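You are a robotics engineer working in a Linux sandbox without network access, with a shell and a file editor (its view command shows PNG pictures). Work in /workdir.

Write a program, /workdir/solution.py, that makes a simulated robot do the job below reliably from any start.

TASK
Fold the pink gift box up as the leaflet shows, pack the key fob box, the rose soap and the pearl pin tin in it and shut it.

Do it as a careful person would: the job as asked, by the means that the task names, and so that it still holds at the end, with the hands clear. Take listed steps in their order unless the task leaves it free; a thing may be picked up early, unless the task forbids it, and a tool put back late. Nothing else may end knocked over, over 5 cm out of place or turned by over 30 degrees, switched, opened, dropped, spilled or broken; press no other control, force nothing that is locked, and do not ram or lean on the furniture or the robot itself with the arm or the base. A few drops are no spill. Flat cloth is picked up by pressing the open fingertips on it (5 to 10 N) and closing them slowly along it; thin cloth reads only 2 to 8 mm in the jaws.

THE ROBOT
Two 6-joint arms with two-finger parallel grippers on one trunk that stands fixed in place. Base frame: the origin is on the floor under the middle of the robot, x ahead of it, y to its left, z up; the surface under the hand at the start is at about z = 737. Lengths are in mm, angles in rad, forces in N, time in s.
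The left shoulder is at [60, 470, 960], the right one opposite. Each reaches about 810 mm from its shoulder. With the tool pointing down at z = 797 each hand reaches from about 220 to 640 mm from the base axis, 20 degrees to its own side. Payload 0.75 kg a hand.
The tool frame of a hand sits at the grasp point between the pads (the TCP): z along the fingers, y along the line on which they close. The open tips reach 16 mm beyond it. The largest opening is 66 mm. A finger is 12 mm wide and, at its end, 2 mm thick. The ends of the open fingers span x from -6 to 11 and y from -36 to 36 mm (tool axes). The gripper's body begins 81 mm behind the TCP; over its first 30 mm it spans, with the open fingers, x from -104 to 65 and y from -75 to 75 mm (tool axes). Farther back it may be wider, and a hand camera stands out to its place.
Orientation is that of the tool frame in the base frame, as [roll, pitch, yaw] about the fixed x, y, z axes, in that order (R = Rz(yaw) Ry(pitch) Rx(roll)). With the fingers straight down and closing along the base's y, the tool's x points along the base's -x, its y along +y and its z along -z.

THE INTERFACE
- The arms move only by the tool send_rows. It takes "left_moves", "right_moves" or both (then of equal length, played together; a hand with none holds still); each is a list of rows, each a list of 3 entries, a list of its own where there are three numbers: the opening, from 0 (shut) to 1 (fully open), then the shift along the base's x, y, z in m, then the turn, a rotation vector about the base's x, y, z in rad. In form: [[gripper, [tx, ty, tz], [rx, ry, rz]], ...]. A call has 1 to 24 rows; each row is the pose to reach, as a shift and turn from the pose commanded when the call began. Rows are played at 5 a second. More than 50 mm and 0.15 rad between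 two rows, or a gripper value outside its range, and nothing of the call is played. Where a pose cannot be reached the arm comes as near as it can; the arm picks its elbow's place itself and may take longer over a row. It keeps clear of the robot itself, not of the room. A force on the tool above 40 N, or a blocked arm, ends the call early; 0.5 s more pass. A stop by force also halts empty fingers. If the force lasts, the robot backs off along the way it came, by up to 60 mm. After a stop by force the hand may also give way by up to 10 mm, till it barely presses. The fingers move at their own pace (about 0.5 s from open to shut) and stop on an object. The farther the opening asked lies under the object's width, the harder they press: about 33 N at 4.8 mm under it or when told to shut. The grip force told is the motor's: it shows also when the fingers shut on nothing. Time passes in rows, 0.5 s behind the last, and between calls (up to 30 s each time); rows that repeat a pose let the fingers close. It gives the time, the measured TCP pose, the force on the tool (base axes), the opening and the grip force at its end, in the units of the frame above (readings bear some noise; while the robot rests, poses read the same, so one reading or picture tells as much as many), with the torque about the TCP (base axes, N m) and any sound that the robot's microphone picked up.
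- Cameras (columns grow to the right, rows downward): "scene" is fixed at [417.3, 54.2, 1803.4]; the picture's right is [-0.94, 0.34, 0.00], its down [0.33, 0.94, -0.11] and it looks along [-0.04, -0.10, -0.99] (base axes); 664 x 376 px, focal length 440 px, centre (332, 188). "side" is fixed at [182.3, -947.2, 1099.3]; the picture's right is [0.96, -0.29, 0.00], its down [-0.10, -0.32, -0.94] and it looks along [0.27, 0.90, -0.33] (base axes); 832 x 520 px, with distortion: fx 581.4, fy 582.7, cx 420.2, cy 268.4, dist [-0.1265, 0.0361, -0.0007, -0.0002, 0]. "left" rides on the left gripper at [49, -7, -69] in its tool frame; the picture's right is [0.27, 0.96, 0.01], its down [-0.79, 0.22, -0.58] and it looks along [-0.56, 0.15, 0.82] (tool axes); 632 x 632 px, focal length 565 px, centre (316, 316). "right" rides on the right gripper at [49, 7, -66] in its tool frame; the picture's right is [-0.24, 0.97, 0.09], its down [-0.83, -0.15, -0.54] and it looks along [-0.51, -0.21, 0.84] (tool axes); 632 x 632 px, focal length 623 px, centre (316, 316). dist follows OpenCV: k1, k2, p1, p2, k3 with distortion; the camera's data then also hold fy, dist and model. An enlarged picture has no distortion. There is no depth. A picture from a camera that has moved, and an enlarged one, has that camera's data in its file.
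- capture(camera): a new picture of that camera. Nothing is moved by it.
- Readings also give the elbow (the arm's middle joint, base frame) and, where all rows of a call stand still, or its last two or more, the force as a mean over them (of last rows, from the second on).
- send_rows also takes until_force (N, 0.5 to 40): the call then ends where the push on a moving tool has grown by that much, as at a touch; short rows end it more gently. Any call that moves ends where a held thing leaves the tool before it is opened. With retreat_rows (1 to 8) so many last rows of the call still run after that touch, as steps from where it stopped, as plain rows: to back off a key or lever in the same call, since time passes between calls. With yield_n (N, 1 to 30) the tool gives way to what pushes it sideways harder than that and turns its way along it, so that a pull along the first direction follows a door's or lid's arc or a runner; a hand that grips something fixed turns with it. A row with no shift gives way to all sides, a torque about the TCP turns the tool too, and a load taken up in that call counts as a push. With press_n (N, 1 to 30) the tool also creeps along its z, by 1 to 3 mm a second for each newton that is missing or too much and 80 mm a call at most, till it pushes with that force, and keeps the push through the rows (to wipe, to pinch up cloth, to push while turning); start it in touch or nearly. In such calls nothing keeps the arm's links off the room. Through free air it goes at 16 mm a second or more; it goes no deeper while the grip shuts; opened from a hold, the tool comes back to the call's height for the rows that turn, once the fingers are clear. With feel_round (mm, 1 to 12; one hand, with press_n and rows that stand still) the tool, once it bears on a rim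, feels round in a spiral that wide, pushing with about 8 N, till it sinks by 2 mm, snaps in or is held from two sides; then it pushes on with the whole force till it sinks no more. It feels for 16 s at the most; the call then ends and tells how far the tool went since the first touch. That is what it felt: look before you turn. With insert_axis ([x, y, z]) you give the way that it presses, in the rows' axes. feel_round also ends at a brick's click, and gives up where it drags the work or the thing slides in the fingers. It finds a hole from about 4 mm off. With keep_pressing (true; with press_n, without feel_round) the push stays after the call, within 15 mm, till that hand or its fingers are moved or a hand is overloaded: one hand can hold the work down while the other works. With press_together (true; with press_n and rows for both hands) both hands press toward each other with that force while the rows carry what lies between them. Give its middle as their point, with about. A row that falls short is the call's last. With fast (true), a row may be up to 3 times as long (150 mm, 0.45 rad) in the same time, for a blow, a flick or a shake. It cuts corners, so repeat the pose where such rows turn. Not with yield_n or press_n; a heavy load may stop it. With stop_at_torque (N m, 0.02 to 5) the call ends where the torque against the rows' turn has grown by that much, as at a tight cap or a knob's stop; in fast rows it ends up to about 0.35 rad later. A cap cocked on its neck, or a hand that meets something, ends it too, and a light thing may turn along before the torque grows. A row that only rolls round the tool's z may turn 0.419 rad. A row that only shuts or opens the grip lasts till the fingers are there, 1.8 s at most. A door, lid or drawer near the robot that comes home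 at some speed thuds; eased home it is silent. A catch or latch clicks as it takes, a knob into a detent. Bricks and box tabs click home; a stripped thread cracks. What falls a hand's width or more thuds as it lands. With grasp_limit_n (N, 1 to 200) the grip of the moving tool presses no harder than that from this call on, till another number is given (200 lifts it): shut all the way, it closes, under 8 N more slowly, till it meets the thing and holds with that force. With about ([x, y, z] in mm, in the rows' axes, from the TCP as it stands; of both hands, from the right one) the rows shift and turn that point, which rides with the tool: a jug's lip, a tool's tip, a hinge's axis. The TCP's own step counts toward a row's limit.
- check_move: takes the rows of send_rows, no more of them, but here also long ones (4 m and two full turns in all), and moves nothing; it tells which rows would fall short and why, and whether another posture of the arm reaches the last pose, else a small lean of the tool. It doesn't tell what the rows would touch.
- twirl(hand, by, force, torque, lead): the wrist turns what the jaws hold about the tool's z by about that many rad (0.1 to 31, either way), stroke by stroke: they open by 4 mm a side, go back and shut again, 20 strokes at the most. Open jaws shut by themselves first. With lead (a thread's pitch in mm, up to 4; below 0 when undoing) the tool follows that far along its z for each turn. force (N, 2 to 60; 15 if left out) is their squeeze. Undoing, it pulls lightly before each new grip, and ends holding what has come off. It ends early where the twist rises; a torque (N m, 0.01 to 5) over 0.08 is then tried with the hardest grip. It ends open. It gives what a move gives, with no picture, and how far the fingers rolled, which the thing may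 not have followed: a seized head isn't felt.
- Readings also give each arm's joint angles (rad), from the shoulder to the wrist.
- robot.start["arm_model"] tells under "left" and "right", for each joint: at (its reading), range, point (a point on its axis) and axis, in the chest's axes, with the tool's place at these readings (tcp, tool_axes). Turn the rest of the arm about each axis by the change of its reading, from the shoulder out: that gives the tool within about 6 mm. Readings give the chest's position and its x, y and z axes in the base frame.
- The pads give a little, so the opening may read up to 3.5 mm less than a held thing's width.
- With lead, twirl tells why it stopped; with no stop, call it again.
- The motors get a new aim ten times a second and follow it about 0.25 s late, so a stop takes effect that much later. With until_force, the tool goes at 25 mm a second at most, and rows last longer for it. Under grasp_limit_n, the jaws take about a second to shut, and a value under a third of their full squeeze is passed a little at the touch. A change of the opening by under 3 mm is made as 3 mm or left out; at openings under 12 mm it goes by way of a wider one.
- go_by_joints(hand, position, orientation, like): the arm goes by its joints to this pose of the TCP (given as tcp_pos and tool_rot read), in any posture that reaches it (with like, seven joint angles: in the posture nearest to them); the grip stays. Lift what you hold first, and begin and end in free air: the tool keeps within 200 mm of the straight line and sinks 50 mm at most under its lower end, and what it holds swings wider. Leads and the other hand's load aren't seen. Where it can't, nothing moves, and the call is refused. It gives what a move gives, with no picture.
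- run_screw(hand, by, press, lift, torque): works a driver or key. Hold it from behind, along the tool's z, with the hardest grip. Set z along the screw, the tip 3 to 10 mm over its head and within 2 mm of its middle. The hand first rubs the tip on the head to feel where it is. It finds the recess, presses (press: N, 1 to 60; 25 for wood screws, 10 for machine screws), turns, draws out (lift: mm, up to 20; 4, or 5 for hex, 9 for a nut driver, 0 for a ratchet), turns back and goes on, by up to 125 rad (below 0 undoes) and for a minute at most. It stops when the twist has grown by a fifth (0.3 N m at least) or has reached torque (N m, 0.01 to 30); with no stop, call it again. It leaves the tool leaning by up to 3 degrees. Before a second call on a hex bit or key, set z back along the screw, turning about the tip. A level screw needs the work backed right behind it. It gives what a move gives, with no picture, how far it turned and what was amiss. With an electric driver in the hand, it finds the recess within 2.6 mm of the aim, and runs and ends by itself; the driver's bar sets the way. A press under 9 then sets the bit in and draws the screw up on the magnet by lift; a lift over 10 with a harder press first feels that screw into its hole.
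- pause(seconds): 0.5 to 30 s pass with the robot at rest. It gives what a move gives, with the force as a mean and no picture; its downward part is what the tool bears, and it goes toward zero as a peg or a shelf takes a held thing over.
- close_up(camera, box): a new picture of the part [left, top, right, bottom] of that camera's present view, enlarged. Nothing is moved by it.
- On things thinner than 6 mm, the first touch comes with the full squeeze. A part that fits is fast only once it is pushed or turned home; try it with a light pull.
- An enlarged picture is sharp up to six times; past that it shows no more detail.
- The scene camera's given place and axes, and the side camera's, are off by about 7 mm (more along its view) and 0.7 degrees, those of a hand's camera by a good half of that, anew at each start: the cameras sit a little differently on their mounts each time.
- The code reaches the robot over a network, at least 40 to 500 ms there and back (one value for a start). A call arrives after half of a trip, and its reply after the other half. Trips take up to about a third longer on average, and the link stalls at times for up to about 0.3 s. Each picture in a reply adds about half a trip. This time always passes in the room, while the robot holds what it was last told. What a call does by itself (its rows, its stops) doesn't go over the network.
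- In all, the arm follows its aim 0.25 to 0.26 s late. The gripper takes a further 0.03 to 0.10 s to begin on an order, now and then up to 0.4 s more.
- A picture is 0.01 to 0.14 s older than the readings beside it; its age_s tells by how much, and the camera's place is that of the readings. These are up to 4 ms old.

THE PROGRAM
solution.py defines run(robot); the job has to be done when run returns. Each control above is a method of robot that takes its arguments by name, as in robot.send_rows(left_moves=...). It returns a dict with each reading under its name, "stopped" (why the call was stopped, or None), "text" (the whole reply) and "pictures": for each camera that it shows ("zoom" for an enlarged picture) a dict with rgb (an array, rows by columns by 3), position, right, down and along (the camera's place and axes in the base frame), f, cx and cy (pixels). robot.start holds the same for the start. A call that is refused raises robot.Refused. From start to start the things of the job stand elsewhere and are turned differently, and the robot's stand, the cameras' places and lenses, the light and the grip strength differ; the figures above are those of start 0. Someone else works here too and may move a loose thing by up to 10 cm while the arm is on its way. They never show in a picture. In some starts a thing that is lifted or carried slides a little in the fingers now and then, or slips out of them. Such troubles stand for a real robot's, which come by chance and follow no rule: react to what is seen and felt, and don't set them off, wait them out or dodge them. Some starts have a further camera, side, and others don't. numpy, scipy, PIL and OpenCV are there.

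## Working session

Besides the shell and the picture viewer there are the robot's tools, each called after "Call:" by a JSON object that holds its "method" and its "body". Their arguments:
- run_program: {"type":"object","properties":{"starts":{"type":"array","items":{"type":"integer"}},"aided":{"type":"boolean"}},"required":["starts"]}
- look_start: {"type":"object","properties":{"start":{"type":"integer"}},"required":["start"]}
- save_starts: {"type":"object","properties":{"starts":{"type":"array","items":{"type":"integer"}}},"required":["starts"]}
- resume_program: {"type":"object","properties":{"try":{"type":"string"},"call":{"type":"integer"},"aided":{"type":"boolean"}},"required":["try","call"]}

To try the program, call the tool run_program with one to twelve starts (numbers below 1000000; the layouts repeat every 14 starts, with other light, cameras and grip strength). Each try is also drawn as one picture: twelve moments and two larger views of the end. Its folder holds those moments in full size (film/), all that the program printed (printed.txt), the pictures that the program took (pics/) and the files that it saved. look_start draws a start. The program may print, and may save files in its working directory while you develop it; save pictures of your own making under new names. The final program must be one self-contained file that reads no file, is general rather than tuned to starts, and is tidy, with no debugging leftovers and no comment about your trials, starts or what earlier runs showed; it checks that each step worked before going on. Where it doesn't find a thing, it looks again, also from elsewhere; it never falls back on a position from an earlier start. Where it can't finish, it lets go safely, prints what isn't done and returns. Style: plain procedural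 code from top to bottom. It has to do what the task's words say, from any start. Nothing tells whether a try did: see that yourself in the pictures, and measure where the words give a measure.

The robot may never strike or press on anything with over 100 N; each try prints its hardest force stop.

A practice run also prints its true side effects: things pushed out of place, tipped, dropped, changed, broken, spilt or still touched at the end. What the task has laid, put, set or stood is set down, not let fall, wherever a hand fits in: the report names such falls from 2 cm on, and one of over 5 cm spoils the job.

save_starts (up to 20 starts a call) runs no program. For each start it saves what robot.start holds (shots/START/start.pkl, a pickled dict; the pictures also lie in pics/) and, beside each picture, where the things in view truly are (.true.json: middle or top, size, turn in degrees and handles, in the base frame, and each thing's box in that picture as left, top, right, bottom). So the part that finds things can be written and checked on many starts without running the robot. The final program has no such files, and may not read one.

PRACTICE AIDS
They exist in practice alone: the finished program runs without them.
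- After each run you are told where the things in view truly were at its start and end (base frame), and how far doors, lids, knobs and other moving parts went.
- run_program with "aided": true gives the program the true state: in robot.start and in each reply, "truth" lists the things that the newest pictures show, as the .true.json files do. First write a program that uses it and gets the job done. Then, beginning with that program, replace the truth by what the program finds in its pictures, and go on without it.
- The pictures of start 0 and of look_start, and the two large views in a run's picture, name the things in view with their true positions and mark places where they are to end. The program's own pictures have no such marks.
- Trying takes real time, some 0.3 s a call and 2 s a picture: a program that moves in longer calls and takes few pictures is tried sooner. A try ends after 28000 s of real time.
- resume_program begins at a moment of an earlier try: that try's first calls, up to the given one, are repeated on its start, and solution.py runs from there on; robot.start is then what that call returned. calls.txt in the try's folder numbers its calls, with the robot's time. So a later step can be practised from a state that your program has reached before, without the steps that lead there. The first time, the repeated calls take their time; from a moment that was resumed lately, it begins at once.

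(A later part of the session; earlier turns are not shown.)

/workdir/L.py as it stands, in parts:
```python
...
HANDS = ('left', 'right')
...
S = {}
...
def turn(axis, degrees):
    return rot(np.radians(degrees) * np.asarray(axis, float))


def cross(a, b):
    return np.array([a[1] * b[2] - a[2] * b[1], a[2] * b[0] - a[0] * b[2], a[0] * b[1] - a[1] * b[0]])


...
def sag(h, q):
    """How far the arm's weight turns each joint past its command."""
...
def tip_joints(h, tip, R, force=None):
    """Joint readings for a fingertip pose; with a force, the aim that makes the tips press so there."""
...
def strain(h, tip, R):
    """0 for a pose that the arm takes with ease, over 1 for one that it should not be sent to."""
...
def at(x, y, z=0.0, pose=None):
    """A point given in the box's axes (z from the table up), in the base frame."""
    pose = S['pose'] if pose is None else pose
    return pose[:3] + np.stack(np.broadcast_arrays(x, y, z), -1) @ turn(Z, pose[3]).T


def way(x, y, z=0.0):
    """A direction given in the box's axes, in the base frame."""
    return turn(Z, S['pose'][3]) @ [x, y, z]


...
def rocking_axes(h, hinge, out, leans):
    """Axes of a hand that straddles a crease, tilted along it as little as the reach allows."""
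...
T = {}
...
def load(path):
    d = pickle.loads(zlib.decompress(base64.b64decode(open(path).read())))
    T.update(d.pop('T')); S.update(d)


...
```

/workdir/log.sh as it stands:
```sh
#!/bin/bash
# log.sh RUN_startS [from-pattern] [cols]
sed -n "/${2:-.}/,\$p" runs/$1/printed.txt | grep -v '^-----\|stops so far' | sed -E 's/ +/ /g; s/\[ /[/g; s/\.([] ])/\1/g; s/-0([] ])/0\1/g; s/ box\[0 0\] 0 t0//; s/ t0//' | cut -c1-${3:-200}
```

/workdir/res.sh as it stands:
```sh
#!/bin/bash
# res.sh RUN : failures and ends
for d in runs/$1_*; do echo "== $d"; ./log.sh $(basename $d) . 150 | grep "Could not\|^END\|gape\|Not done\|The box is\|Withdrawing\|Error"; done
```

View /workdir/v/a.png

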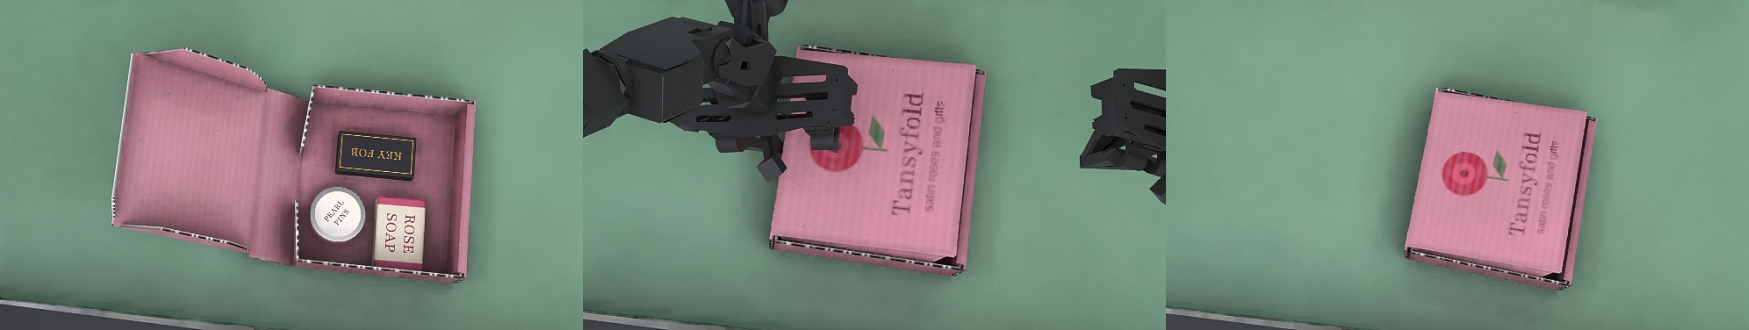

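Call:
{"method": "run_program", "body": {"starts": [49,51,53,54], "aided": true}}

```text
start 49: the program ran to its end; ended at 1180 s after 452 calls; force stops 0; side effects: none; picture: runs/095_start49/film.png
truly, at the start (base frame, mm): pink gift box middle [326.0, -194.0, 737.0], turned 157.0 degrees; key fob box middle [377.0, 89.0, 746.0], turned 172.0 degrees; pink gift box inside top [325.0, -196.0, 738.0], turned 157.0 degrees; rose soap middle [537.0, -26.0, 745.0], turned 16.0 degrees; pearl pin tin middle [529.0, -186.0, 745.0], turned 82.0 degrees; pink gift box left side middle [430.0, -238.0, 737.0], turned to -0.0 degrees (shut 90.0, open 0.0); pink gift box back wall middle [283.0, -294.0, 737.0], turned to -0.0 degrees (shut 90.0, open 0.0); pink gift box inner wall middle [391.0, -40.0, 737.0], turned to -0.0 degrees (shut 90.0, open 0.0); pink gift box front wall middle [368.0, -94.0, 737.0], turned to -0.0 degrees (shut 90.0, open 0.0); pink gift box left back ear middle [387.0, -337.0, 737.0], turned to 0.0 degrees (shut 90.0, open 0.0); pink gift box wall top middle [380.0, -67.0, 737.0], turned to -0.0 degrees (shut 90.0, open 0.0); pink gift box left front ear middle [472.0, -139.0, 737.0], turned to -0.0 degrees (shut 90.0, open 0.0); pink gift box right front ear middle [264.0, -51.0, 737.0], turned to -0.0 degrees (shut 90.0, open 0.0); pink gift box right side middle [222.0, -150.0, 737.0], turned to -0.0 degrees (shut 90.0, open 0.0); pink gift box right back ear middle [180.0, -249.0, 737.0], turned to 0.0 degrees (shut 90.0, open 0.0); pink gift box lid middle [243.0, -388.0, 737.0], turned to 0.0 degrees (shut 90.0, open 0.0)
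truly, at the end (base frame, mm): pink gift box middle [326.0, -194.0, 737.0], turned 157.0 degrees; key fob box middle [380.0, 181.0, 746.0], turned 158.0 degrees; pink gift box inside top [325.0, -196.0, 738.0], turned 157.0 degrees; rose soap middle [538.0, -27.0, 745.0], turned 17.0 degrees; pearl pin tin middle [570.0, -149.0, 745.0], turned 81.0 degrees; box leaflet middle [521.0, -542.0, 868.0], turned -131.0 degrees; pink gift box lid flap middle [204.0, -479.0, 737.0], turned to 0.0 degrees (shut 90.0, open 0.0); folded pink t-shirt middle [466.0, 775.0, 766.0], turned 143.0 degrees; pink gift box left lid wing middle [336.0, -432.0, 737.0], turned to 0.0 degrees (shut 90.0, open 0.0); folded green t-shirt middle [467.0, 767.0, 745.0], turned 140.0 degrees; pink gift box lid middle [243.0, -388.0, 737.0], turned to 0.0 degrees (shut 90.0, open 0.0); pink gift box left back ear middle [387.0, -337.0, 737.0], turned to 0.0 degrees (shut 90.0, open 0.0)
truly, parts that move: pink gift box left side turns from 90 (shut) to 0 (open) degrees: -0 at the start, -0 to -0 on the way, -0 at the end; pink gift box back wall turns from 90 (shut) to 0 (open) degrees: -0 at the start, -0 to -0 on the way, -0 at the end; pink gift box inner wall turns from 90 (shut) to 0 (open) degrees: -0 at the start, -0 to -0 on the way, -0 at the end; pink gift box front wall turns from 90 (shut) to 0 (open) degrees: -0 at the start, -0 to -0 on the way, -0 at the end; pink gift box left back ear turns from 90 (shut) to 0 (open) degrees: 0 at the start, 0 to 0 on the way, 0 at the end; pink gift box wall top turns from 90 (shut) to 0 (open) degrees: -0 at the start, -0 to -0 on the way, -0 at the end; pink gift box left front ear turns from 90 (shut) to 0 (open) degrees: -0 at the start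, -0 to -0 on the way, -0 at the end; pink gift box right front ear turns from 90 (shut) to 0 (open) degrees: -0 at the start, -0 to -0 on the way, -0 at the end
                                                                                                                                                                                                                                                                                                                                                                                                                                                                                                                                                                                                                                                                                                                                                                                                                                                                                                                                                                                                                                                                                                                                                                                                                                                                                                                                                                                                                                                                                                                                                                                                                                                                                                                                                                                                                                                                                                                                                                                                                                                                                                                                                                                                                                                                                                                              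                                                                                                                                                                                                                                                                    .

start 51: the program ran to its end; ended at 1066 s after 549 calls; force stops 0; side effects: none; picture: runs/095_start51/film.png
truly, at the start (base frame, mm): pink gift box middle [404.0, -90.0, 733.0], turned 17.0 degrees; key fob box middle [476.0, 358.0, 741.0], turned -176.0 degrees; pink gift box inside top [404.0, -88.0, 735.0], turned 17.0 degrees; rose soap middle [387.0, 352.0, 742.0], turned -89.0 degrees; pearl pin tin middle [265.0, 401.0, 741.0], turned 35.0 degrees; pink gift box back wall middle [372.0, 13.0, 733.0], turned to -0.0 degrees (shut 90.0, open 0.0); pink gift box left side middle [296.0, -124.0, 733.0], turned to -0.0 degrees (shut 90.0, open 0.0); pink gift box left back ear middle [264.0, -21.0, 733.0], turned to 0.0 degrees (shut 90.0, open 0.0); pink gift box front wall middle [437.0, -193.0, 733.0], turned to -0.0 degrees (shut 90.0, open 0.0); pink gift box lid middle [341.0, 112.0, 733.0], turned to 0.0 degrees (shut 90.0, open 0.0); pink gift box right side middle [512.0, -56.0, 733.0], turned to -0.0 degrees (shut 90.0, open 0.0); pink gift box right back ear middle [480.0, 47.0, 733.0], turned to 0.0 degrees (shut 90.0, open 0.0); pink gift box left front ear middle [329.0, -226.0, 733.0], turned to -0.0 degrees (shut 90.0, open 0.0); pink gift box left lid wing middle [242.0, 84.0, 733.0], turned to 0.0 degrees (shut 90.0, open 0.0); pink gift box lid flap middle [311.0, 205.0, 733.0], turned to 0.0 degrees (shut 90.0, open 0.0); pink gift box right lid wing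 middle [438.0, 146.0, 733.0], turned to 0.0 degrees (shut 90.0, open 0.0)
truly, at the end (base frame, mm): pink gift box middle [342.0, 42.0, 733.0], turned 3.0 degrees; key fob box middle [376.0, 50.0, 744.0], turned 94.0 degrees; pink gift box inside top [342.0, 44.0, 735.0], turned 3.0 degrees; rose soap middle [300.0, 15.0, 745.0], turned -176.0 degrees; pearl pin tin middle [308.0, 82.0, 744.0], turned -31.0 degrees; grey plug middle [340.0, -465.0, 738.0], turned 1.0 degrees
truly, parts that move: pink gift box back wall turns from 90 (shut) to 0 (open) degrees: -0 at the start, -5.6 to 90.5 on the way, 89.5 at the end; pink gift box left side turns from 90 (shut) to 0 (open) degrees: -0 at the start, -0 to 156.9 on the way, 89.3 at the end; pink gift box left back ear turns from 90 (shut) to 0 (open) degrees: 0 at the start, -56.2 to 151.1 on the way, 89.6 at the end; pink gift box front wall turns from 90 (shut) to 0 (open) degrees: -0 at the start, -3 to 90.6 on the way, 89.6 at the end; pink gift box lid turns from 90 (shut) to 0 (open) degrees: 0 at the start, -2.7 to 91.3 on the way, 91.3 at the end; pink gift box right side turns from 90 (shut) to 0 (open) degrees: -0 at the start, -0 to 162.9 on the way, 89.3 at the end; pink gift box right back ear turns from 90 (shut) to 0 (open) degrees: 0 at the start, -77.2 to 155 on the way, 89.6 at the end; pink gift box left front ear turns from 90 (shut) to 0 (open) degrees: -0 at the start, -56 to 151.7 on the way, 89.6 at the end
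                                                                                                                                                                                                                                                                                                                                                                                                                                                                                                                                                                                                                                                                                                                                                                                                                                                                                                                                                                                                                                                                                                                                                                                                                                                                                                                                                                                                                                                                                                                                                                                                                                                                                                                                                                                                                                                                                                                                                                                                                                                                                                                                                                                                                                                                                                                                                                                                                                                                                                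                                                                                                  .

start 53: the program ran to its end; ended at 1188 s after 523 calls; force stops 0; side effects: none; picture: runs/095_start53/film.png
truly, at the start (base frame, mm): pink gift box middle [351.0, -132.0, 734.0], turned -169.0 degrees; key fob box middle [556.0, 201.0, 742.0], turned -82.0 degrees; pink gift box inside top [352.0, -134.0, 736.0], turned -169.0 degrees; rose soap middle [275.0, 159.0, 743.0], turned -108.0 degrees; pearl pin tin middle [547.0, -18.0, 743.0], turned -163.0 degrees; pink gift box inner wall middle [320.0, 33.0, 734.0], turned to -0.0 degrees (shut 90.0, open 0.0); pink gift box left front ear middle [442.0, -5.0, 734.0], turned to -0.0 degrees (shut 90.0, open 0.0); pink gift box wall top middle [325.0, 4.0, 734.0], turned to -0.0 degrees (shut 90.0, open 0.0); pink gift box right side middle [240.0, -153.0, 734.0], turned to -0.0 degrees (shut 90.0, open 0.0); pink gift box front wall middle [331.0, -26.0, 734.0], turned to -0.0 degrees (shut 90.0, open 0.0); pink gift box right front ear middle [220.0, -48.0, 734.0], turned to -0.0 degrees (shut 90.0, open 0.0); pink gift box right back ear middle [261.0, -259.0, 734.0], turned to 0.0 degrees (shut 90.0, open 0.0); pink gift box back wall middle [372.0, -238.0, 734.0], turned to -0.0 degrees (shut 90.0, open 0.0); pink gift box left side middle [462.0, -110.0, 734.0], turned to -0.0 degrees (shut 90.0, open 0.0); pink gift box left back ear middle [483.0, -216.0, 734.0], turned to 0.0 degrees (shut 90.0, open 0.0); pink gift box right lid wing middle [291.0, -362.0, 734.0], turned to 0.0 degrees (shut 90.0, open 0.0)
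truly, at the end (base frame, mm): pink gift box middle [357.0, 12.0, 734.0], turned -180.0 degrees; key fob box middle [392.0, 14.0, 745.0], turned -90.0 degrees; pink gift box inside top [357.0, 10.0, 736.0], turned -180.0 degrees; rose soap middle [320.0, 38.0, 746.0], turned -180.0 degrees; pearl pin tin middle [326.0, -20.0, 746.0], turned 167.0 degrees; grey plug middle [253.0, -655.0, 739.0], turned -7.0 degrees
truly, parts that move: pink gift box inner wall turns from 90 (shut) to 0 (open) degrees: -0 at the start, -0 to 133.4 on the way, 102 at the end; pink gift box left front ear turns from 90 (shut) to 0 (open) degrees: -0 at the start, -51.6 to 156.4 on the way, 89.6 at the end; pink gift box wall top turns from 90 (shut) to 0 (open) degrees: -0 at the start, -0.1 to 80.3 on the way, 77 at the end; pink gift box right side turns from 90 (shut) to 0 (open) degrees: -0 at the start, -0 to 152.1 on the way, 89.5 at the end; pink gift box front wall turns from 90 (shut) to 0 (open) degrees: -0 at the start, -5.3 to 90.6 on the way, 89.6 at the end; pink gift box right front ear turns from 90 (shut) to 0 (open) degrees: -0 at the start, -37.2 to 155.6 on the way, 89.6 at the end; pink gift box right back ear turns from 90 (shut) to 0 (open) degrees: 0 at the start, -37.5 to 154.1 on the way, 89.6 at the end; pink gift box back wall turns from 90 (shut) to 0 (open) degrees: -0 at the start, -2 to 90.5 on the way, 89.5 at the end
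                                                                                                                                                                                                                                                                                                                                                                                                                                                                                                                                                                                                                                                                                                                                                                                                                                                                                                                                                                                                                                                                                                                                                                                                                                                                                                                                                                                                                                                                                                                                                                                                                                                                                                                                                                                                                                                                                                                                                                                                                                                                                                                                                                                                                                                                                                                                                                                                                                                                                                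                                                                                                  .

start 54: the program ran to its end; ended at 1290 s after 556 calls; force stops 0; side effects: none; picture: runs/095_start54/film.png
truly, at the start (base frame, mm): pink gift box middle [404.0, -80.0, 742.0], turned -169.0 degrees; key fob box middle [408.0, 305.0, 751.0], turned -142.0 degrees; pink gift box inside top [404.0, -82.0, 744.0], turned -169.0 degrees; rose soap middle [515.0, 251.0, 750.0], turned 94.0 degrees; pearl pin tin middle [687.0, 258.0, 750.0], turned 76.0 degrees; pink gift box inner wall middle [371.0, 84.0, 742.0], turned to -0.0 degrees (shut 90.0, open 0.0); pink gift box right side middle [293.0, -103.0, 742.0], turned to 0.0 degrees (shut 90.0, open 0.0); pink gift box wall top middle [377.0, 55.0, 742.0], turned to -0.0 degrees (shut 90.0, open 0.0); pink gift box right front ear middle [272.0, 3.0, 742.0], turned to -0.0 degrees (shut 90.0, open 0.0); pink gift box right back ear middle [314.0, -208.0, 742.0], turned to 0.0 degrees (shut 90.0, open 0.0); pink gift box left front ear middle [493.0, 47.0, 742.0], turned to -0.0 degrees (shut 90.0, open 0.0); pink gift box front wall middle [382.0, 26.0, 742.0], turned to -0.0 degrees (shut 90.0, open 0.0); pink gift box back wall middle [425.0, -187.0, 742.0], turned to -0.0 degrees (shut 90.0, open 0.0); pink gift box right lid wing middle [346.0, -311.0, 742.0], turned to 0.0 degrees (shut 90.0, open 0.0); pink gift box left side middle [515.0, -58.0, 742.0], turned to -0.0 degrees (shut 90.0, open 0.0); pink gift box lid middle [445.0, -288.0, 742.0], turned to 0.0 degrees (shut 90.0, open 0.0)
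truly, at the end (base frame, mm): pink gift box middle [355.0, 12.0, 742.0], turned 179.0 degrees; key fob box middle [389.0, 7.0, 754.0], turned -90.0 degrees; pink gift box inside top [355.0, 11.0, 744.0], turned 179.0 degrees; rose soap middle [317.0, 37.0, 753.0], turned 179.0 degrees; pearl pin tin middle [323.0, -17.0, 753.0], turned 28.0 degrees
truly, parts that move: pink gift box inner wall turns from 90 (shut) to 0 (open) degrees: -0 at the start, -0 to 131.5 on the way, 102.1 at the end; pink gift box right side turns from 90 (shut) to 0 (open) degrees: 0 at the start, 0 to 153.6 on the way, 89.4 at the end; pink gift box wall top turns from 90 (shut) to 0 (open) degrees: -0 at the start, -0.1 to 80.2 on the way, 76.9 at the end; pink gift box right front ear turns from 90 (shut) to 0 (open) degrees: -0 at the start, -44.5 to 156.6 on the way, 89.6 at the end; pink gift box right back ear turns from 90 (shut) to 0 (open) degrees: 0 at the start, -44.8 to 154.5 on the way, 89.6 at the end; pink gift box left front ear turns from 90 (shut) to 0 (open) degrees: -0 at the start, -71.8 to 156.6 on the way, 89.6 at the end; pink gift box front wall turns from 90 (shut) to 0 (open) degrees: -0 at the start, -2.6 to 90.6 on the way, 89.6 at the end; pink gift box back wall turns from 90 (shut) to 0 (open) degrees: -0 at the start, -3.1 to 90.5 on the way, 89.6 at the end
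                                                                                                                                                                                                                                                                                                                                                                                                                                                                                                                                                                                                                                                                                                                                                                                                                                                                                                                                                                                                                                                                                                                                                                                                                                                                                                                                                                                                                                                                                                                                                                                                                                                                                                                                                                                                                                                                                                                                                                                                                                                                                                                                                                                                                                                                                                                                                                                                                                                                                                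                                                                                                  .
```

```bash
cd /workdir; cp final_solution.py solution.py; ./res.sh 095; ./log.sh 095_start49 . 170 | head -24; ./log.sh 095_start51 "SAVED tin" 170
```

```text
== runs/095_start49
Could not bring the box within reach: the gifts are still in the way
Could not bring the box within reach: the gifts are still in the way
Could not bring the box within reach: the gifts are still in the way
Could not bring the box within reach: the gifts are still in the way
END ['cal'] fails 4 {'send_rows': 441, 'capture': 47, 'close_up': 23} 53
== runs/095_start51
Could not shut the lid: the lid does not swing over the tray
[547] gape 0.002 [91 100 89] box[-4 0] 0
END ['shut'] fails 1 {'send_rows': 807, 'capture': 20, 'close_up': 26} 35
== runs/095_start53
[521] gape 0.001 [90 95 91] box[1 0] 0
END ['shut'] fails 0 {'send_rows': 934, 'capture': 20, 'close_up': 34} 32
== runs/095_start54
Could not lift the sides: a pose is out of reach
Withdrawing the right hand: a pose is out of reach
Could not lift the sides: a pose is out of reach
Withdrawing the right hand: a pose is out of reach
Withdrawing the right hand: a pose is out of reach
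Withdrawing the right hand: a pose is out of reach
[554] gape 0.001 [89 95 90] box[2 1] 0
END ['shut'] fails 2 {'send_rows': 964, 'capture': 15, 'close_up': 43} 35
{'left': (6, 2), 'right': (4, 2)} 1.221788618130688
pose [329.1 -195.3 737.6 156.9] true [326 -194 737 157] [735.0, 738.0]
[31] LOOK [329 -195 157] moved [0 0 0] err [0 0 0]
 rose soap score 0.99 at [540 -27] fit [8 4]
 pearl pin tin score 0.79 at [535 -188] fit [1 1]
 key fob box score 0.89 at [382 88] fit [5 2]
SAVED cal call 37
[38] LOOK [329 -195 157] moved [0 0 0] err [0 0 0]
 carry pearl pin tin right [535 -188] [570 -212] tilt -10 strain 0.22
 pearl pin tin score 0.87 at [538 -186] fit [4 4] moved [2.5 2.7] 0
 no pearl pin tin score 0.04
 gift none
 no pearl pin tin score 0.00
 pearl pin tin score 0.78 at [577 -151] fit [1 1]
 DRAG rose soap left [540.2 -27.2 758.6] [-17.7 108.6 0 ] 0.766044443118978 0.696633314368427
[57] dragged | l [-61.4 -318.4 9 ] e[-2.3 0.4 5 ] F[10 -5 18]
 rose soap score 0.99 at [540 -27] fit [8 4]
 DRAG rose soap left [540.2 -27.2 758.6] [-17.7 108.6 0 ] 0.766044443118978 0.6967360829362189
[69] dragged | l [-56.6 -319.7 8.3] e[0.3 0.5 4.2] F[7 -4 19]
 rose soap score 0.99 at [540 -27] fit [8 4]
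 DRAG rose soap left [540.2 -27.2 758.6] [-17.7 108.6 0 ] 0.766044443118978 0.6968826468918564
[81] dragged | l [-52.7 -322.7 8 ] e[1.7 -1.3 3.9] F[1 -2 15]
 rose soap score 0.99 at [540 -27] fit [8 4]
 DRAG rose soap left [540.3 -27.2 758.6] [-17.7 108.6 0 ] 0.766044443118978 0.697350377770111
SAVED tin call 496
[497] LOOK [351 15 -1] moved [0 0 -1] err [2 1 -1] bw -4(~14)
[502] FAILED Lbe=91 Rbe=91 in=102 bw=90 lid=38 box[8 -14] 1 | l [13.9 91.2 41.6] e[13.9 26.7 -19.3] F[-4 16 4] | r [14.1 -98.4 27.9] e[14.1 -13.4 -4.1] F[0 -10 5]
[('shut_lid', 1809), ('swing_lid', 1739), ('require', 20)]
Could not shut the lid: the lid does not swing over the tray
[514] LOOK [346 42 3] moved [-5 27 4] err [2 6 0] bw 31(~41)
[521] over lid=65 box[-2 -2] 1 | l [2.3 66.5 58.5] e[2.3 2 -2.4] F[0 4 2] | r [1.7 -86.3 30.4] e[1.7 -1.3 -1.6] F[-2 -3 1]
[524] above Lw=87 box[-2 -6] 1 | l [-0.5 60.5 59 ] e[-0.5 -1 -1.8] F[-1 2 0] | r [0.3 -89.8 116.6] e[0.3 -2.8 -3.3] F[-2 -2 2]
[529] folded Rbe=89 bw=85 lid=72 flap=112 box[-2 -3] 1 | l [-0.9 61.7 59.8] e[-0.9 0.2 -1.1] F[3 -1 -1] | r [2.1 -61.8 88.4] e[2.1 -1.9 -0.3] F[-3 -8 1]
[530] tucked lid=75 box[-2 -3] 1 | l [-0.4 60.1 57.5] e[-0.4 0.3 1 ] F[-5 6 4] | r [-2.8 -63.4 74.6] e[-2.8 1.2 -0.5] F[1 -2 3]
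[531] tucked bw=88 lid=79 flap=108 box[-1 -4] 1 | l [1.6 58.5 56.1] e[1.6 0.8 2.9] F[-5 8 6] | r [-2.3 -69.9 60 ] e[-2.3 -0.5 -1.1] F[1 -4 3]
[534] released flap=96 box[-1 -4] 1 | l [1.4 57.2 55.2] e[1.4 -0.4 2 ] F[-1 5 6] | r [2.5 -151 130.9] e[2.5 -1 0.9] F[5 5 -3]
[535] LOOK [346 40 3] moved [0 -5 1] err [2 0 -1] flap 80(96) Rw 91(91) Lw 94(87)
[541] pressed lid=91 flap=89 box[-2 0] 1 | r [-0.6 -51.1 55.1] e[-0.6 0.9 -0.9] F[2 2 1] | l [-1.2 61 52.5] e[-1.6 -1.6 -0.8] F[-2 3 2]
 q right [83 24 76 -20 75 50] strain 0.00
[547] gape 0.002 [91 100 89] box[-4 0] 0
SAVED shut call 549
END ['shut'] fails 1 {'send_rows': 807, 'capture': 20, 'close_up': 26} 35
 .
```

```bash
cd /workdir; ./log.sh 095_start54 "SAVED cal" 190 | sed '/SAVED sides/q'; grep -h -A2 "DRAG" runs/0[89]*/printed.txt | grep -v "540\.\|540 \|^--" | cut -c1-120 | head -20; cat > t13.py <<'E'
import glob,pickle,zlib,base64,numpy as np
np.set_printoptions(suppress=True,precision=1,linewidth=170)
rows=[]
for f in sorted(glob.glob('runs/0[789]*/tin.state')+glob.glob('runs/1*/tin.state')):
    d=pickle.loads(zlib.decompress(base64.b64decode(open(f).read()))); T=d['T']
    if 'pink gift box' not in T: continue
    b=T['pink gift box']; a=np.radians(b['yaw']); R=np.array([[np.cos(a),-np.sin(a)],[np.sin(a),np.cos(a)]])
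    s=-np.sign(np.cos(a))
    r=np.concatenate([((np.array(T[k]['centre'])-b['centre'])[:2]@R)*[s,1] for k in ('key fob box','rose soap','pearl pin tin')])
    rows.append(r)
rows=np.array(rows); print(len(rows)); print(np.percentile(rows,[0,5,25,50,75,95,100],axis=0))
E
python3 t13.py
```

```text
SAVED cal call 37
[38] LOOK [397 -82 191] moved [1 -1 0] err [0 0 0]
[44] LOOK [397 -82 191] moved [0 0 0] err [0 0 0]
[52] LOOK [392 -34 181] moved [0 -4 1] err [0 1 -1]
SAVED slid call 52
[53] LOOK [392 -35 181] moved [0 -1 0] err [0 0 0] Rs 0(~0) Ls 2(~-0)
[58] LOOK [392 -35 181] moved [0 0 0] err [0 0 0]
[63] LOOK [386 -20 179] moved [-6 0 -1] err [1 1 0]
 [74] right hand out of reach, approached as far as the arm can: row 4 (row 4: joint 2 at its end (1 is at the shoulder); short by 3.0 mm and 0.07 rad)
[74] FAILED Rs=42 | l [0.1 -119.6 3.8] e[-0.5 -1.8 -0.4] F[-2 2 17] | r [102.8 28.1 22.3] e[0 0 0] F[6 9 12]
[('lift_sides', 1046), ('raise_flap', 914), ('push', 254), ('drive', 215)]
Could not lift the sides: a pose is out of reach
 [77] right hand out of reach, approached as far as the arm can: row 6 (row 6: joint 2 at its end (1 is at the shoulder); short by 9.0 mm and 0.0 rad)
Withdrawing the right hand: a pose is out of reach
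 [78] right hand out of reach, approached as far as the arm can: row 5 (row 5: joint 2 at its end (1 is at the shoulder); short by 4.0 mm and 0.0 rad)
[88] LOOK [385 -13 179] moved [-1 6 1] err [1 1 0] Rs 18(~18) Ls -2(~0)
[93] LOOK [385 -14 179] moved [0 0 0] err [1 1 0]
[99] rocked 0 53.0/12 Rs=18 box[1 0] 0 | r [106 31.3 3 ] e[-3.4 1.3 0.3] F[5 13 27]
 [108] right hand out of reach, approached as far as the arm can: row 4 (row 4: joint 2 at its end (1 is at the shoulder); short by 3.0 mm and 0.07 rad)
[108] FAILED Rs=63 box[-1 -1] 1 | l [-0.6 -116 4 ] e[-0.4 -0.9 -0.3] F[-1 1 16] | r [99 26.6 20 ] e[0 0 0] F[4 3 16]
[('lift_sides', 1046), ('raise_flap', 914), ('push', 254), ('drive', 215)]
Could not lift the sides: a pose is out of reach
 [111] right hand out of reach, approached as far as the arm can: row 6 (row 6: joint 2 at its end (1 is at the shoulder); short by 10.0 mm and 0.0 rad)
Withdrawing the right hand: a pose is out of reach
 [112] right hand out of reach, approached as far as the arm can: row 6 (row 6: joint 2 at its end (1 is at the shoulder); short by 9.0 mm and 0.0 rad)
Withdrawing the right hand: a pose is out of reach
 [118] right hand out of reach, approached as far as the arm can: row 6 (row 6: joint 2 at its end (1 is at the shoulder); short by 9.0 mm and 0.0 rad)
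Withdrawing the right hand: a pose is out of reach
[119] LOOK [385 -6 181] moved [0 7 1] err [0 0 -1] Rs 34(33) Ls -0(0)
[124] LOOK [385 -6 181] moved [0 0 0] err [0 0 -1]
[129] LOOK [395 -19 180] moved [3 1 0] err [0 0 0]
[134] pinch 2.0/31 Rs=90 | r [83.9 29.3 3.9] e[10.4 -0.7 0.4] F[5 4 21]
[141] LOOK [396 -19 180] moved [1 0 0] err [1 1 -1] Rs 64(~63) Ls 1(~0)
[146] LOOK [396 -19 180] moved [-1 0 0] err [1 1 -1]
[151] LOOK [371 -19 182] moved [6 1 2] err [0 1 0]
[162] rocked 42 50.0/13 Ls=45 Rs=63 box[4 0] -1 | r [-102 50.9 21.5] e[-7.6 5.9 2.1] F[0 1 23]
 [163] stopped in row 4 (right hand): the held thing left the tool; the commanded pose is now the measured one
[173] rocked 42 45.5/13 Ls=64 box[4 0] -2 | r [-100.1 48.2 20.2] e[-1.3 3.2 2.3] F[-1 -1 17]
[176] pinch 2.0/23 Ls=90 box[8 1] -3 | r [-78.3 52 5.7] e[-8 7 1.9] F[0 3 6]
[183] LOOK [368 -19 180] moved [-3 0 -2] err [1 1 0] Rs 63(~62) Ls 64(~65)
SAVED lifted call 183
[184] LOOK [369 -18 180] moved [0 0 0] err [1 1 -1] Rs 64(~62) Ls 64(~65) Rfe 1(~0) Lfe 1(~0) Rbe 0(~-0) Lbe 3(~0)
[189] LOOK [369 -20 180] moved [0 -2 0] err [0 0 -1]
[202] pressed 152 Ls=65 Rs=154 Rfe=-44 Rbe=-45 box[0 0] 1 | r [43.3 22.6 24.2] e[-0.9 -2.4 2 ] F[4 -3 21]
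[216] pressed 157 Ls=162 Rs=89 Lfe=-72 Rfe=-22 Lbe=-72 Rbe=-22 box[0 0] 1 | r [-43.6 23.8 19.8] e[-1.8 -1.2 3.8] F[-5 1 26]
[221] LOOK [370 -21 180] moved [1 -1 0] err [1 0 -1] Rs 89(~89) Ls 93(~93) Rfe -23(~-22) Lfe -37(~-36) Rbe -23(~-22) Lbe -36(~-36)
SAVED sides call 221
   DRAG key fob box left [583.9 196.2 756.8] [-1.9 83.8  0. ] -0.3420201433256687 0.06747304823268792
[71] dragged  box[0. 0.] 0 t0 | l [-126.8 -314.7   22.5] e[ 2.4 19.8  1.5] F[-5.  9. 12.]
   key fob box score 0.77 at [595. 282.] fit [-5.  5.]
   DRAG key fob box left [595.  282.2 756.8] [-108.3   19.5    0. ] -0.17364817766693033 0.16701429402483506
[78] dragged  box[0. 0.] 0 t0 | l [ -44.  -362.6   21.3] e[-8.6 -0.8  0.3] F[-8.  2. 10.]
   key fob box score 0.76 at [500. 301.] fit [-5.  4.]
   DRAG key fob box left [499.9 300.5 756.8] [-109.4   11.7    0. ] 0.0 0
[87] dragged  box[0. 0.] 0 t0 | l [  48.4 -375.    20.3] e[-11.6   3.1  -0.7] F[-6.  2.  8.]
   key fob box score 0.70 at [403. 307.] fit [-4.  2.]
   DRAG key fob box left [403.3 306.7 756.8] [-109.1   14.3    0. ] 0.0 0
[96] dragged  box[0. 0.] 0 t0 | l [ 152.8 -390.6   19.9] e[-2.8  1.8 -1.1] F[-7.  2.  7.]
   key fob box score 0.64 at [298. 317.] fit [-4.  0.]
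   DRAG key fob box left [297.8 317.  756.8] [-72.8  13.    0. ] 0.17364817766693033 0
[103] dragged  box[0. 0.] 0 t0 | l [ 217.7 -403.2   20.6] e[-6.5  2.3 -0.4] F[-8.  2. 13.]
   key fob box score 0.71 at [230. 326.] fit [-4. -1.]
   DRAG key fob box left [230.2 325.5 756.8] [75.8 14.5  0. ] 0.17364817766693033 0.3438211244791521
[112] dragged  box[0. 0.] 0 t0 | l [ 144.8 -413.3   20.9] e[ 2.1 -2.6 -0.1] F[ 8. -1. 13.]
   key fob box score 0.67 at [309. 340.] fit [-4.  0.]
   DRAG key fob box left [415.7  17.5 757.3] [-17.4 -11.6   0. ] 0.17364817766693033 0.27816493458849223
[565] dragged  box[ 1. -1.] 1 t0 | l [-46.8 -13.3  22.7] e[-13.8 -15.3  -1.3] F[-7.  5. 10.]
26
[[-46.  -11.   34.1 -26.2  29.3  30.6]
 [-35.8  -2.6  35.  -25.2  29.6  32.2]
 [-34.8  -0.6  36.7 -24.   31.   35.1]
 [-33.5   3.2  37.8 -23.7  31.5  37.5]
 [-33.    4.9  38.7 -22.8  32.5  41.1]
 [-31.1   6.3  42.2 -21.   34.1  45.7]
 [-31.    9.   44.  -20.   34.4  47.1]]
```

```bash
cd /workdir; sed -n 1,215p src/f_fold.py
```

```text
# ---------------------------------------------------------------- folding

def width(h):
    return S['reply'][h + '_gripper_width']


def squeeze(h):
    return S['reply'][h + '_grasp_force']


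def felt(h):
    return np.linalg.norm(S['reply'][h + '_contact_force'])


def friction(h, tip, R):
    """How much the joints' friction adds to the force that a hand reads when it presses down."""
    return np.abs(tip_joints(h, tip + Z, R) - tip_joints(h, tip, R)) @ (SLACK * STIFFNESS) * 1000


def easy_axes(h, places, across=None):
    """Axes, as upright as the reach allows, in which a hand gets to all these places."""
    out = heading(h, np.mean(places, axis=0))
    choices = []
    for lean in np.arange(0, 1.01, 0.1):
        for x in [-out] if across is None else [cross(across, Z), cross(Z, across)]:
            R = frame(lean * out - Z, x)
            choices.append((max(strain(h, p, R) for p in places) + lean / 2, R))
    return min(choices, key=lambda c: c[0])[1]


def hover(h, tip, R, grip, height=90):
    """Bring the fingers to a height over a place, rising first if they are low."""
    level = max(tip[2] + height, S['pose'][2] + 90)
    if aim(h)[0][2] < level - 15:
        move(h, np.r_[aim(h)[0][:2], level])
    swing({h: (np.r_[tip[:2], level], R)}, grip)


def poses_to(goal):
    """The box's poses on the straight way to another one."""
    change = goal - S['pose']
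    return [S['pose'] + t * change for t in np.linspace(0, 1, 3 + int(max(np.linalg.norm(change[:2]) / 6, abs(change[3]) / 2)))]


def draw_to(goal, *hands):
    """Slide the box to another pose with the hand that holds it, or with the hands that hold it down."""
    paths, ends = {}, {}
    for h in hands:
        tip, R, force = S['goal'][h]
        spot = in_box(np.r_[tip_now(h)[:2], tip[2]])
        paths[h] = [to(at(*spot, pose=pose), turn(Z, (pose[3] - S['pose'][3]) * (len(hands) == 1)) @ R, force=force)
                    for pose in poses_to(goal)]
        ends[h] = paths[h][-1][0]
    together(80, **paths)
    for _ in range(2):
        together(**{h: [to(aim(h)[0] + (ends[h] - tip_now(h)) * [1, 1, 0], force=S['goal'][h][2])] for h in hands})
    together(**{h: [to(np.r_[tip_now(h)[:2], ends[h][2]], force=S['goal'][h][2])] for h in hands})
    S['pose'] = goal


def slide_blank():
    """Press on the flat blank with both hands and draw it to where both reach all its parts."""
    look()
    goal = station(392, np.clip(S['pose'][1] * near_side(), -30, -10))
    for _ in range(5):
        if np.linalg.norm((goal - S['pose']) * [1, 0.6, 0, 2.5]) < 16:
            return
        clear_room(poses_to(goal) + [station(365, 0)])
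        before = S['pose']
        spots = {h: at(0, y, CARD) for h, y in zip(roles(), (-160, 180 if at(0, 180)[1] * near_side() > -300 else 110))}
        for h, spot in spots.items():
            hover(h, spot, easy_axes(h, [spot, at(*in_box(spot), pose=goal)]), 0)
            move(h, spot + 14 * Z)
        look()
        if np.linalg.norm(S['pose'] - before) < 12:
            together(**{h: [spots[h], to(force=-7 * Z)] for h in HANDS})
            draw_to(goal, *HANDS)
        together(100, **{h: [to(), tip_now(h) + 10 * Z, tip_now(h) + 70 * Z] for h in HANDS})
        park(*HANDS)
        look()
    raise RuntimeError('the flat box does not slide to where both hands reach it')


def rocking_axes(h, hinge, out, leans):
    """Axes of a hand that straddles a crease, tilted along it as little as the reach allows."""
    crease = cross(out, Z)
    choices = []
    for tilt in np.radians(np.arange(-30, 31, 5)):
        for x in (crease, -crease):
            R = frame(np.sin(tilt) * crease - np.cos(tilt) * Z, x)
            worst = max(strain(h, hinge + turn(crease, a) @ (25 * out), turn(crease, a) @ R) for a in leans)
            choices.append((2 * worst**2 + abs(tilt) + 0.3 * (x @ heading(h, hinge)), R))
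    return min(choices, key=lambda c: c[0])[1]


def raise_flap(h, name, hinge, length):
    """Raise a flap with one hand, crease it past upright, and end holding it upright.

    One finger stands on the card inside the crease, the other squeezes the flap's cut edge, and the
    hand rocks on the first. Each rock leaves the flap resting higher, till the fingers shut on its faces."""
    out = way(*PANELS[name][1])
    R = rocking_axes(h, hinge, out, (-3, 20, 44))
    crease, press = cross(out, Z), min(18, 25 - friction(h, hinge, R))
    hinge = foot = hinge + (CARD + 5 * abs(R[2, 0])) * Z

    def rocked(a, gap, force, grip=None, height=0):
        return to(foot + height * Z + turn(crease, a) @ out * gap / 2, turn(crease, a) @ R, grip, -force * Z)

    def drift(a):
        return out * ((tip_now(h) - foot) @ out - width(h) / 2 * np.cos(np.radians(a)))
    resting = S['angle'][name] * (S['angle'][name] > 24)  # from above, less than that looks the same as flat
    for stroke in range(9):
        reach, last = length * np.cos(np.radians(resting)), 0
        foot, force = hinge - min(61 - reach, 16) * out, press if resting < 15 or stroke > 1 else min(press, 13)
        if stroke == 0:
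            hover(h, *rocked(-2, OPENING, 0)[:2], 1)
            move(h, rocked(-2, OPENING, 0, height=25))
        move(h, rocked(-2, OPENING, 0, height=9))
        if resting > 31:
            closing = zip((-2, -2, 2, 7, 12, 14, 14, 10, 5, 0), np.linspace(60, 0, 10))
            push(h, rocked(-2, OPENING, 0), *[rocked(a, gap + 6, 6, gap / OPENING) for a, gap in closing], rest=3, grasp_limit_n=25)
            tr('pinch' + G(h), h)  # DEV
            if 0.8 < width(h) < 12:
                break
            resting, hinge = 0, hinge + 3 * out
        else:
            push(h, rocked(-2, OPENING, 0), rocked(-2, OPENING, force))
            for limit in (14, 13.9, 13.8):
                push(h, rocked(-2, OPENING - 4, force, (reach - 12) / OPENING), rest=5, grasp_limit_n=limit)
                if squeeze(h) > 10 or width(h) < reach - 8:
                    break
            foot, inside, firm = foot + drift(0), width(h) + 1 - reach, squeeze(h) > 10
            while last < 40 and width(h) > reach - 8 and inside > min(1, 5 - 2 * stroke):
                last += 8.4
                push(h, *[rocked(a, width(h) - 4, force - a / 12) for a in np.linspace(last - 7, last, 4)], grasp_limit_n=14 + last / 100)
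                force -= max(0, felt(h) - 28)
            gave = width(h) < reach - 8
            if not (last or firm) or gave and (resting > 20 or squeeze(h) > 3):
                resting = 32
            else:
                resting = max(resting, 0.55 * (last - 8.4 * gave + resting) - 3)
            tr('rocked %d' % last + G(h), h)  # DEV
            foot = foot + drift(last)
            if firm:
                hinge = foot + max(inside - 2, -4) * out
        push(h, rocked(last, width(h), 0), to(), *[rocked(last, gap, 0, gap / OPENING, 1) for gap in np.linspace(width(h), OPENING, 3)[1:]],
             *[rocked(a, OPENING, 0, height=3) for a in np.arange(last, -2, -5)], rocked(-2, OPENING, 0, height=9))
    else:
        raise RuntimeError('the flap does not come up')
    foot = foot + drift(0)
    push(h, *[rocked(a, CARD, 1) for a in range(0, 40, 3)], grasp_limit_n=200)
    push(h, *[rocked(a, CARD, 0) for a in np.linspace(39, -5, 8)])


def let_go(h, opening=0.7, rise=75):
    push(h, to(grip=opening), to(), to(), aim(h)[0] + rise * Z, speed=120, grasp_limit_n=200)


def easy_across(h, place, across, lean=20):
    """Axes of fingers that close along a level line, and lean about it, if they can, by so many degrees."""
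    along = cross(across, Z)
    along = along * np.sign(along @ heading(h, place))
    choices = []
    for tilt in np.radians(np.arange(0, 41, 5)):
        for x, dislike in ((along, 0), (-along, 0.2)):
            R = frame(np.sin(tilt) * along - np.cos(tilt) * Z, x)
            choices.append((2 * strain(h, place, R)**2 + abs(tilt - np.radians(lean)) + dislike, R))
    return min(choices, key=lambda c: c[0])[1]


def hold_down(h, place, across, force, opening, lean=20):
    """Press on a place with both fingertips of a hand."""
    R = easy_across(h, place, across, lean)
    tip = place + 5 * abs(R[2, 0]) * Z
    hover(h, tip, R, opening)
    move(h, tip + 12 * Z)
    push(h, tip, to(force=-force * Z))


def draw_back(h, goal):
    """Draw the box to the goal, if it lies elsewhere, with the hand that holds it down."""
    for slack in (10, 18):
        if np.linalg.norm((S['pose'] - goal) * [1, 0.7, 0, 2]) > slack:
            draw_to(goal, h)
            look()


def hold_box(h, y, force, goal, lean=20):
    """Hold the box down at y on its middle line, and bring it to the goal."""
    before = S['pose']
    hold_down(h, at(0, y, CARD), way(1, 0), force, 1, lean)
    look()
    require(np.linalg.norm(S['pose'] - before) < 20, 'the box has been moved')
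    draw_back(h, goal)


def fold_ear(h, ear, angle):
    """Pinch an ear from above and twist it round its crease into the box."""
    (_, sx, sy), first = ear, S['angle'][ear]
    hinge, spin = at(86.5 * sx, 78.3 * sy, 35), sx * sy
    choices = []
    for lean in np.arange(0, 0.4, 0.05):
        for flip in (1, -1):
            tilt = turn(cross(heading(h, hinge), Z), np.degrees(lean))
            R = frame(-Z, way(0, sy * flip))
            path = [(hinge + turn(Z, spin * a) @ way(0, 36 * sy), tilt @ turn(Z, spin * a) @ R)
                    for a in np.linspace(max(first, 15), angle, 22)]
            jump = np.abs(np.diff([tip_joints(h, *p)[5] for p in path])).max()
            choices.append((2 * max(strain(h, *p) for p in path[::3])**2 + 2 * lean + jump, path))
    path = min(choices, key=lambda c: c[0])[1]
    tip = hinge + turn(Z, spin * first) @ way(0, 36 * sy)
    hover(h, tip, path[0][1], 0.8, height=60)
    move(h, tip)
    push(h, path[0][0], to(grip=0), rest=3, grasp_limit_n=200)
    S['angle'][ear] = 85
```

```bash
cd /workdir; sed -n 215,275p src/f_fold.py; cat > t14.py <<'E'
from L import *
load('runs/095_start54/slid.state')
print({h:np.degrees(S['offset'][h]) for h in HANDS}, S['pose'])
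S['pose']=np.r_[386,-20,S['pose'][2],179]
h='right'; hinge=at(86.5,28); out=way(1,0); crease=cross(out,Z)
R=rocking_axes(h,hinge,out,(-3,20,44)); print(R.round(2).tolist())
for a in (0,20,30,42):
    p=hinge+4*Z+turn(crease,a)@out*25; Ra=turn(crease,a)@R
    q=tip_joints(h,p,Ra,-15*Z); print(a,np.degrees(tip_joints(h,p,Ra)),np.degrees(q-sag(h,q)-S['bias'][h]),strain(h,p,Ra))
d=pickle.load(open('shots/12/start.pkl','rb'))
print([(np.degrees(j['range'])) for j in d['arm_model']['right']['joints']] if 'joints' in d['arm_model']['right'] else d['arm_model']['right'].keys())
E
python3 t14.py; ./log.sh 095_start54 "SAVED lid" 150 | sed '/SAVED tin/q' | grep "carry\|DRAG\|dragged"
```

```text
    S['angle'][ear] = 85
    push(h, *[to(*p) for p in path[1:]], speed=100)
    tr('twisted' + G(h), h)  # DEV
    push(h, *[to(*p) for p in path[:10:-1]], speed=100)
    let_go(h, 0.5, 60)


def polar(r, a):
    return r * np.array([np.cos(np.radians(a)), np.sin(np.radians(a))])


def press_over(h, sx, angle):
    """Push a standing side right over and press it down, so that it springs back only to upright."""
    hinge, out = at(86.5 * sx, 25, CARD / 2), way(sx, 0)
    now = min(S['angle']['side', sx], 85)

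    def finger(a, r, behind=2.5):
        return hinge + (polar(r, a) + polar(behind, a - 90)) @ [out, Z]

    def reached():
        return np.degrees(np.arctan2((tip_now(h) - hinge)[2], (tip_now(h) - hinge) @ out))
    start = hinge + (polar(53, now)[0] + 25) * out + polar(36, now)[1] * Z
    hover(h, start, easy_across(h, hinge, out, 15), 0, height=55)
    move(h, start)
    push(h, *[finger(a, 41) for a in np.linspace(now, 105, 3)])
    for a in [115, 125, 135, *range(141, 178, 4)]:
        if reached() < angle and felt(h) < 25:
            insist(h, finger(a, 47))
    for force in range(3, 19, 3):
        if reached() < angle and felt(h) < 34:
            push(h, to(force=-force * unit(Z + 0.3 * out)), rest=3)
    tr('pressed %.0f' % reached(), h)  # DEV
    relax(h)
    push(h, *[finger(a, 44) for a in (145, 130, 110, 90, 75)], finger(75, 44) + 40 * Z, speed=100)


SIDES = [('side', 1), ('side', -1)]
EARS = [('ear', sx, sy) for sy in (-1, 1) for sx in (1, -1)]


def under(angle, *panels):
    """Those of these panels that are folded by less than this angle."""
    return [name for name in panels if S['angle'][name] < angle]


def lift_sides():
    """Crease the sides that still lie flat."""
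    front, rear = roles()
    look(*SIDES)
    for sx, x, y in ((near_side(), 392, 30), (-near_side(), 365, 45)):
        if under(45, ('side', sx)):
            hold_box(front, -115, 9, station(x, -20))
            raise_flap(rear, ('side', sx), at(86.5 * sx, y), 53)
            S['angle']['side', sx] = 62
            let_go(rear)
            let_go(front, 1)
            park(*HANDS)
            look(*SIDES)
    require(not under(45, *SIDES), 'a side does not stay up')


{'left': array([ 0.6,  0. ,  0.2, -0.5,  0.6,  1.8]), 'right': array([-2.1, -0.7,  0.9,  4.7,  1.9,  0.7])} [392.  -34.1 741.5 181.1]
[[-0.02, -1.0, -0.0], [-0.98, 0.02, -0.17], [0.17, 0.0, -0.98]]
0 [ 67.3  47.7  75.2  -9.1  64.2 -22.4] [ 67.6  48.4  76.   -9.2  63.2 -21.7] 1.0942180469351999
20 [ 60.2  54.7  62.    6.9  80.6 -36.9] [ 60.5  55.3  62.7   6.3  78.8 -36.4] 0.35218928161745866
30 [ 57.1  60.3  52.9  13.4  90.7 -40.7] [ 57.5  60.9  53.6  12.6  88.5 -40.3] 0.6488923228534688
42 [ 54.   69.7  38.   21.3 104.6 -42. ] [ 54.3  70.3  38.7  20.3 101.9 -41.6] 1.1426243250200887
dict_keys(['at', 'range', 'point', 'axis', 'slides', 'tcp', 'tool_axes'])
 carry key fob box left [405 303] [384 2] tilt 0 strain 0.64
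 carry rose soap left [512 248] [315 30] tilt 0 strain 0.02
 carry pearl pin tin left [687 254] [318 -32] tilt -20 strain 0.99
 carry pearl pin tin left [675 258] [318 -32] tilt -20 strain 0.76
```

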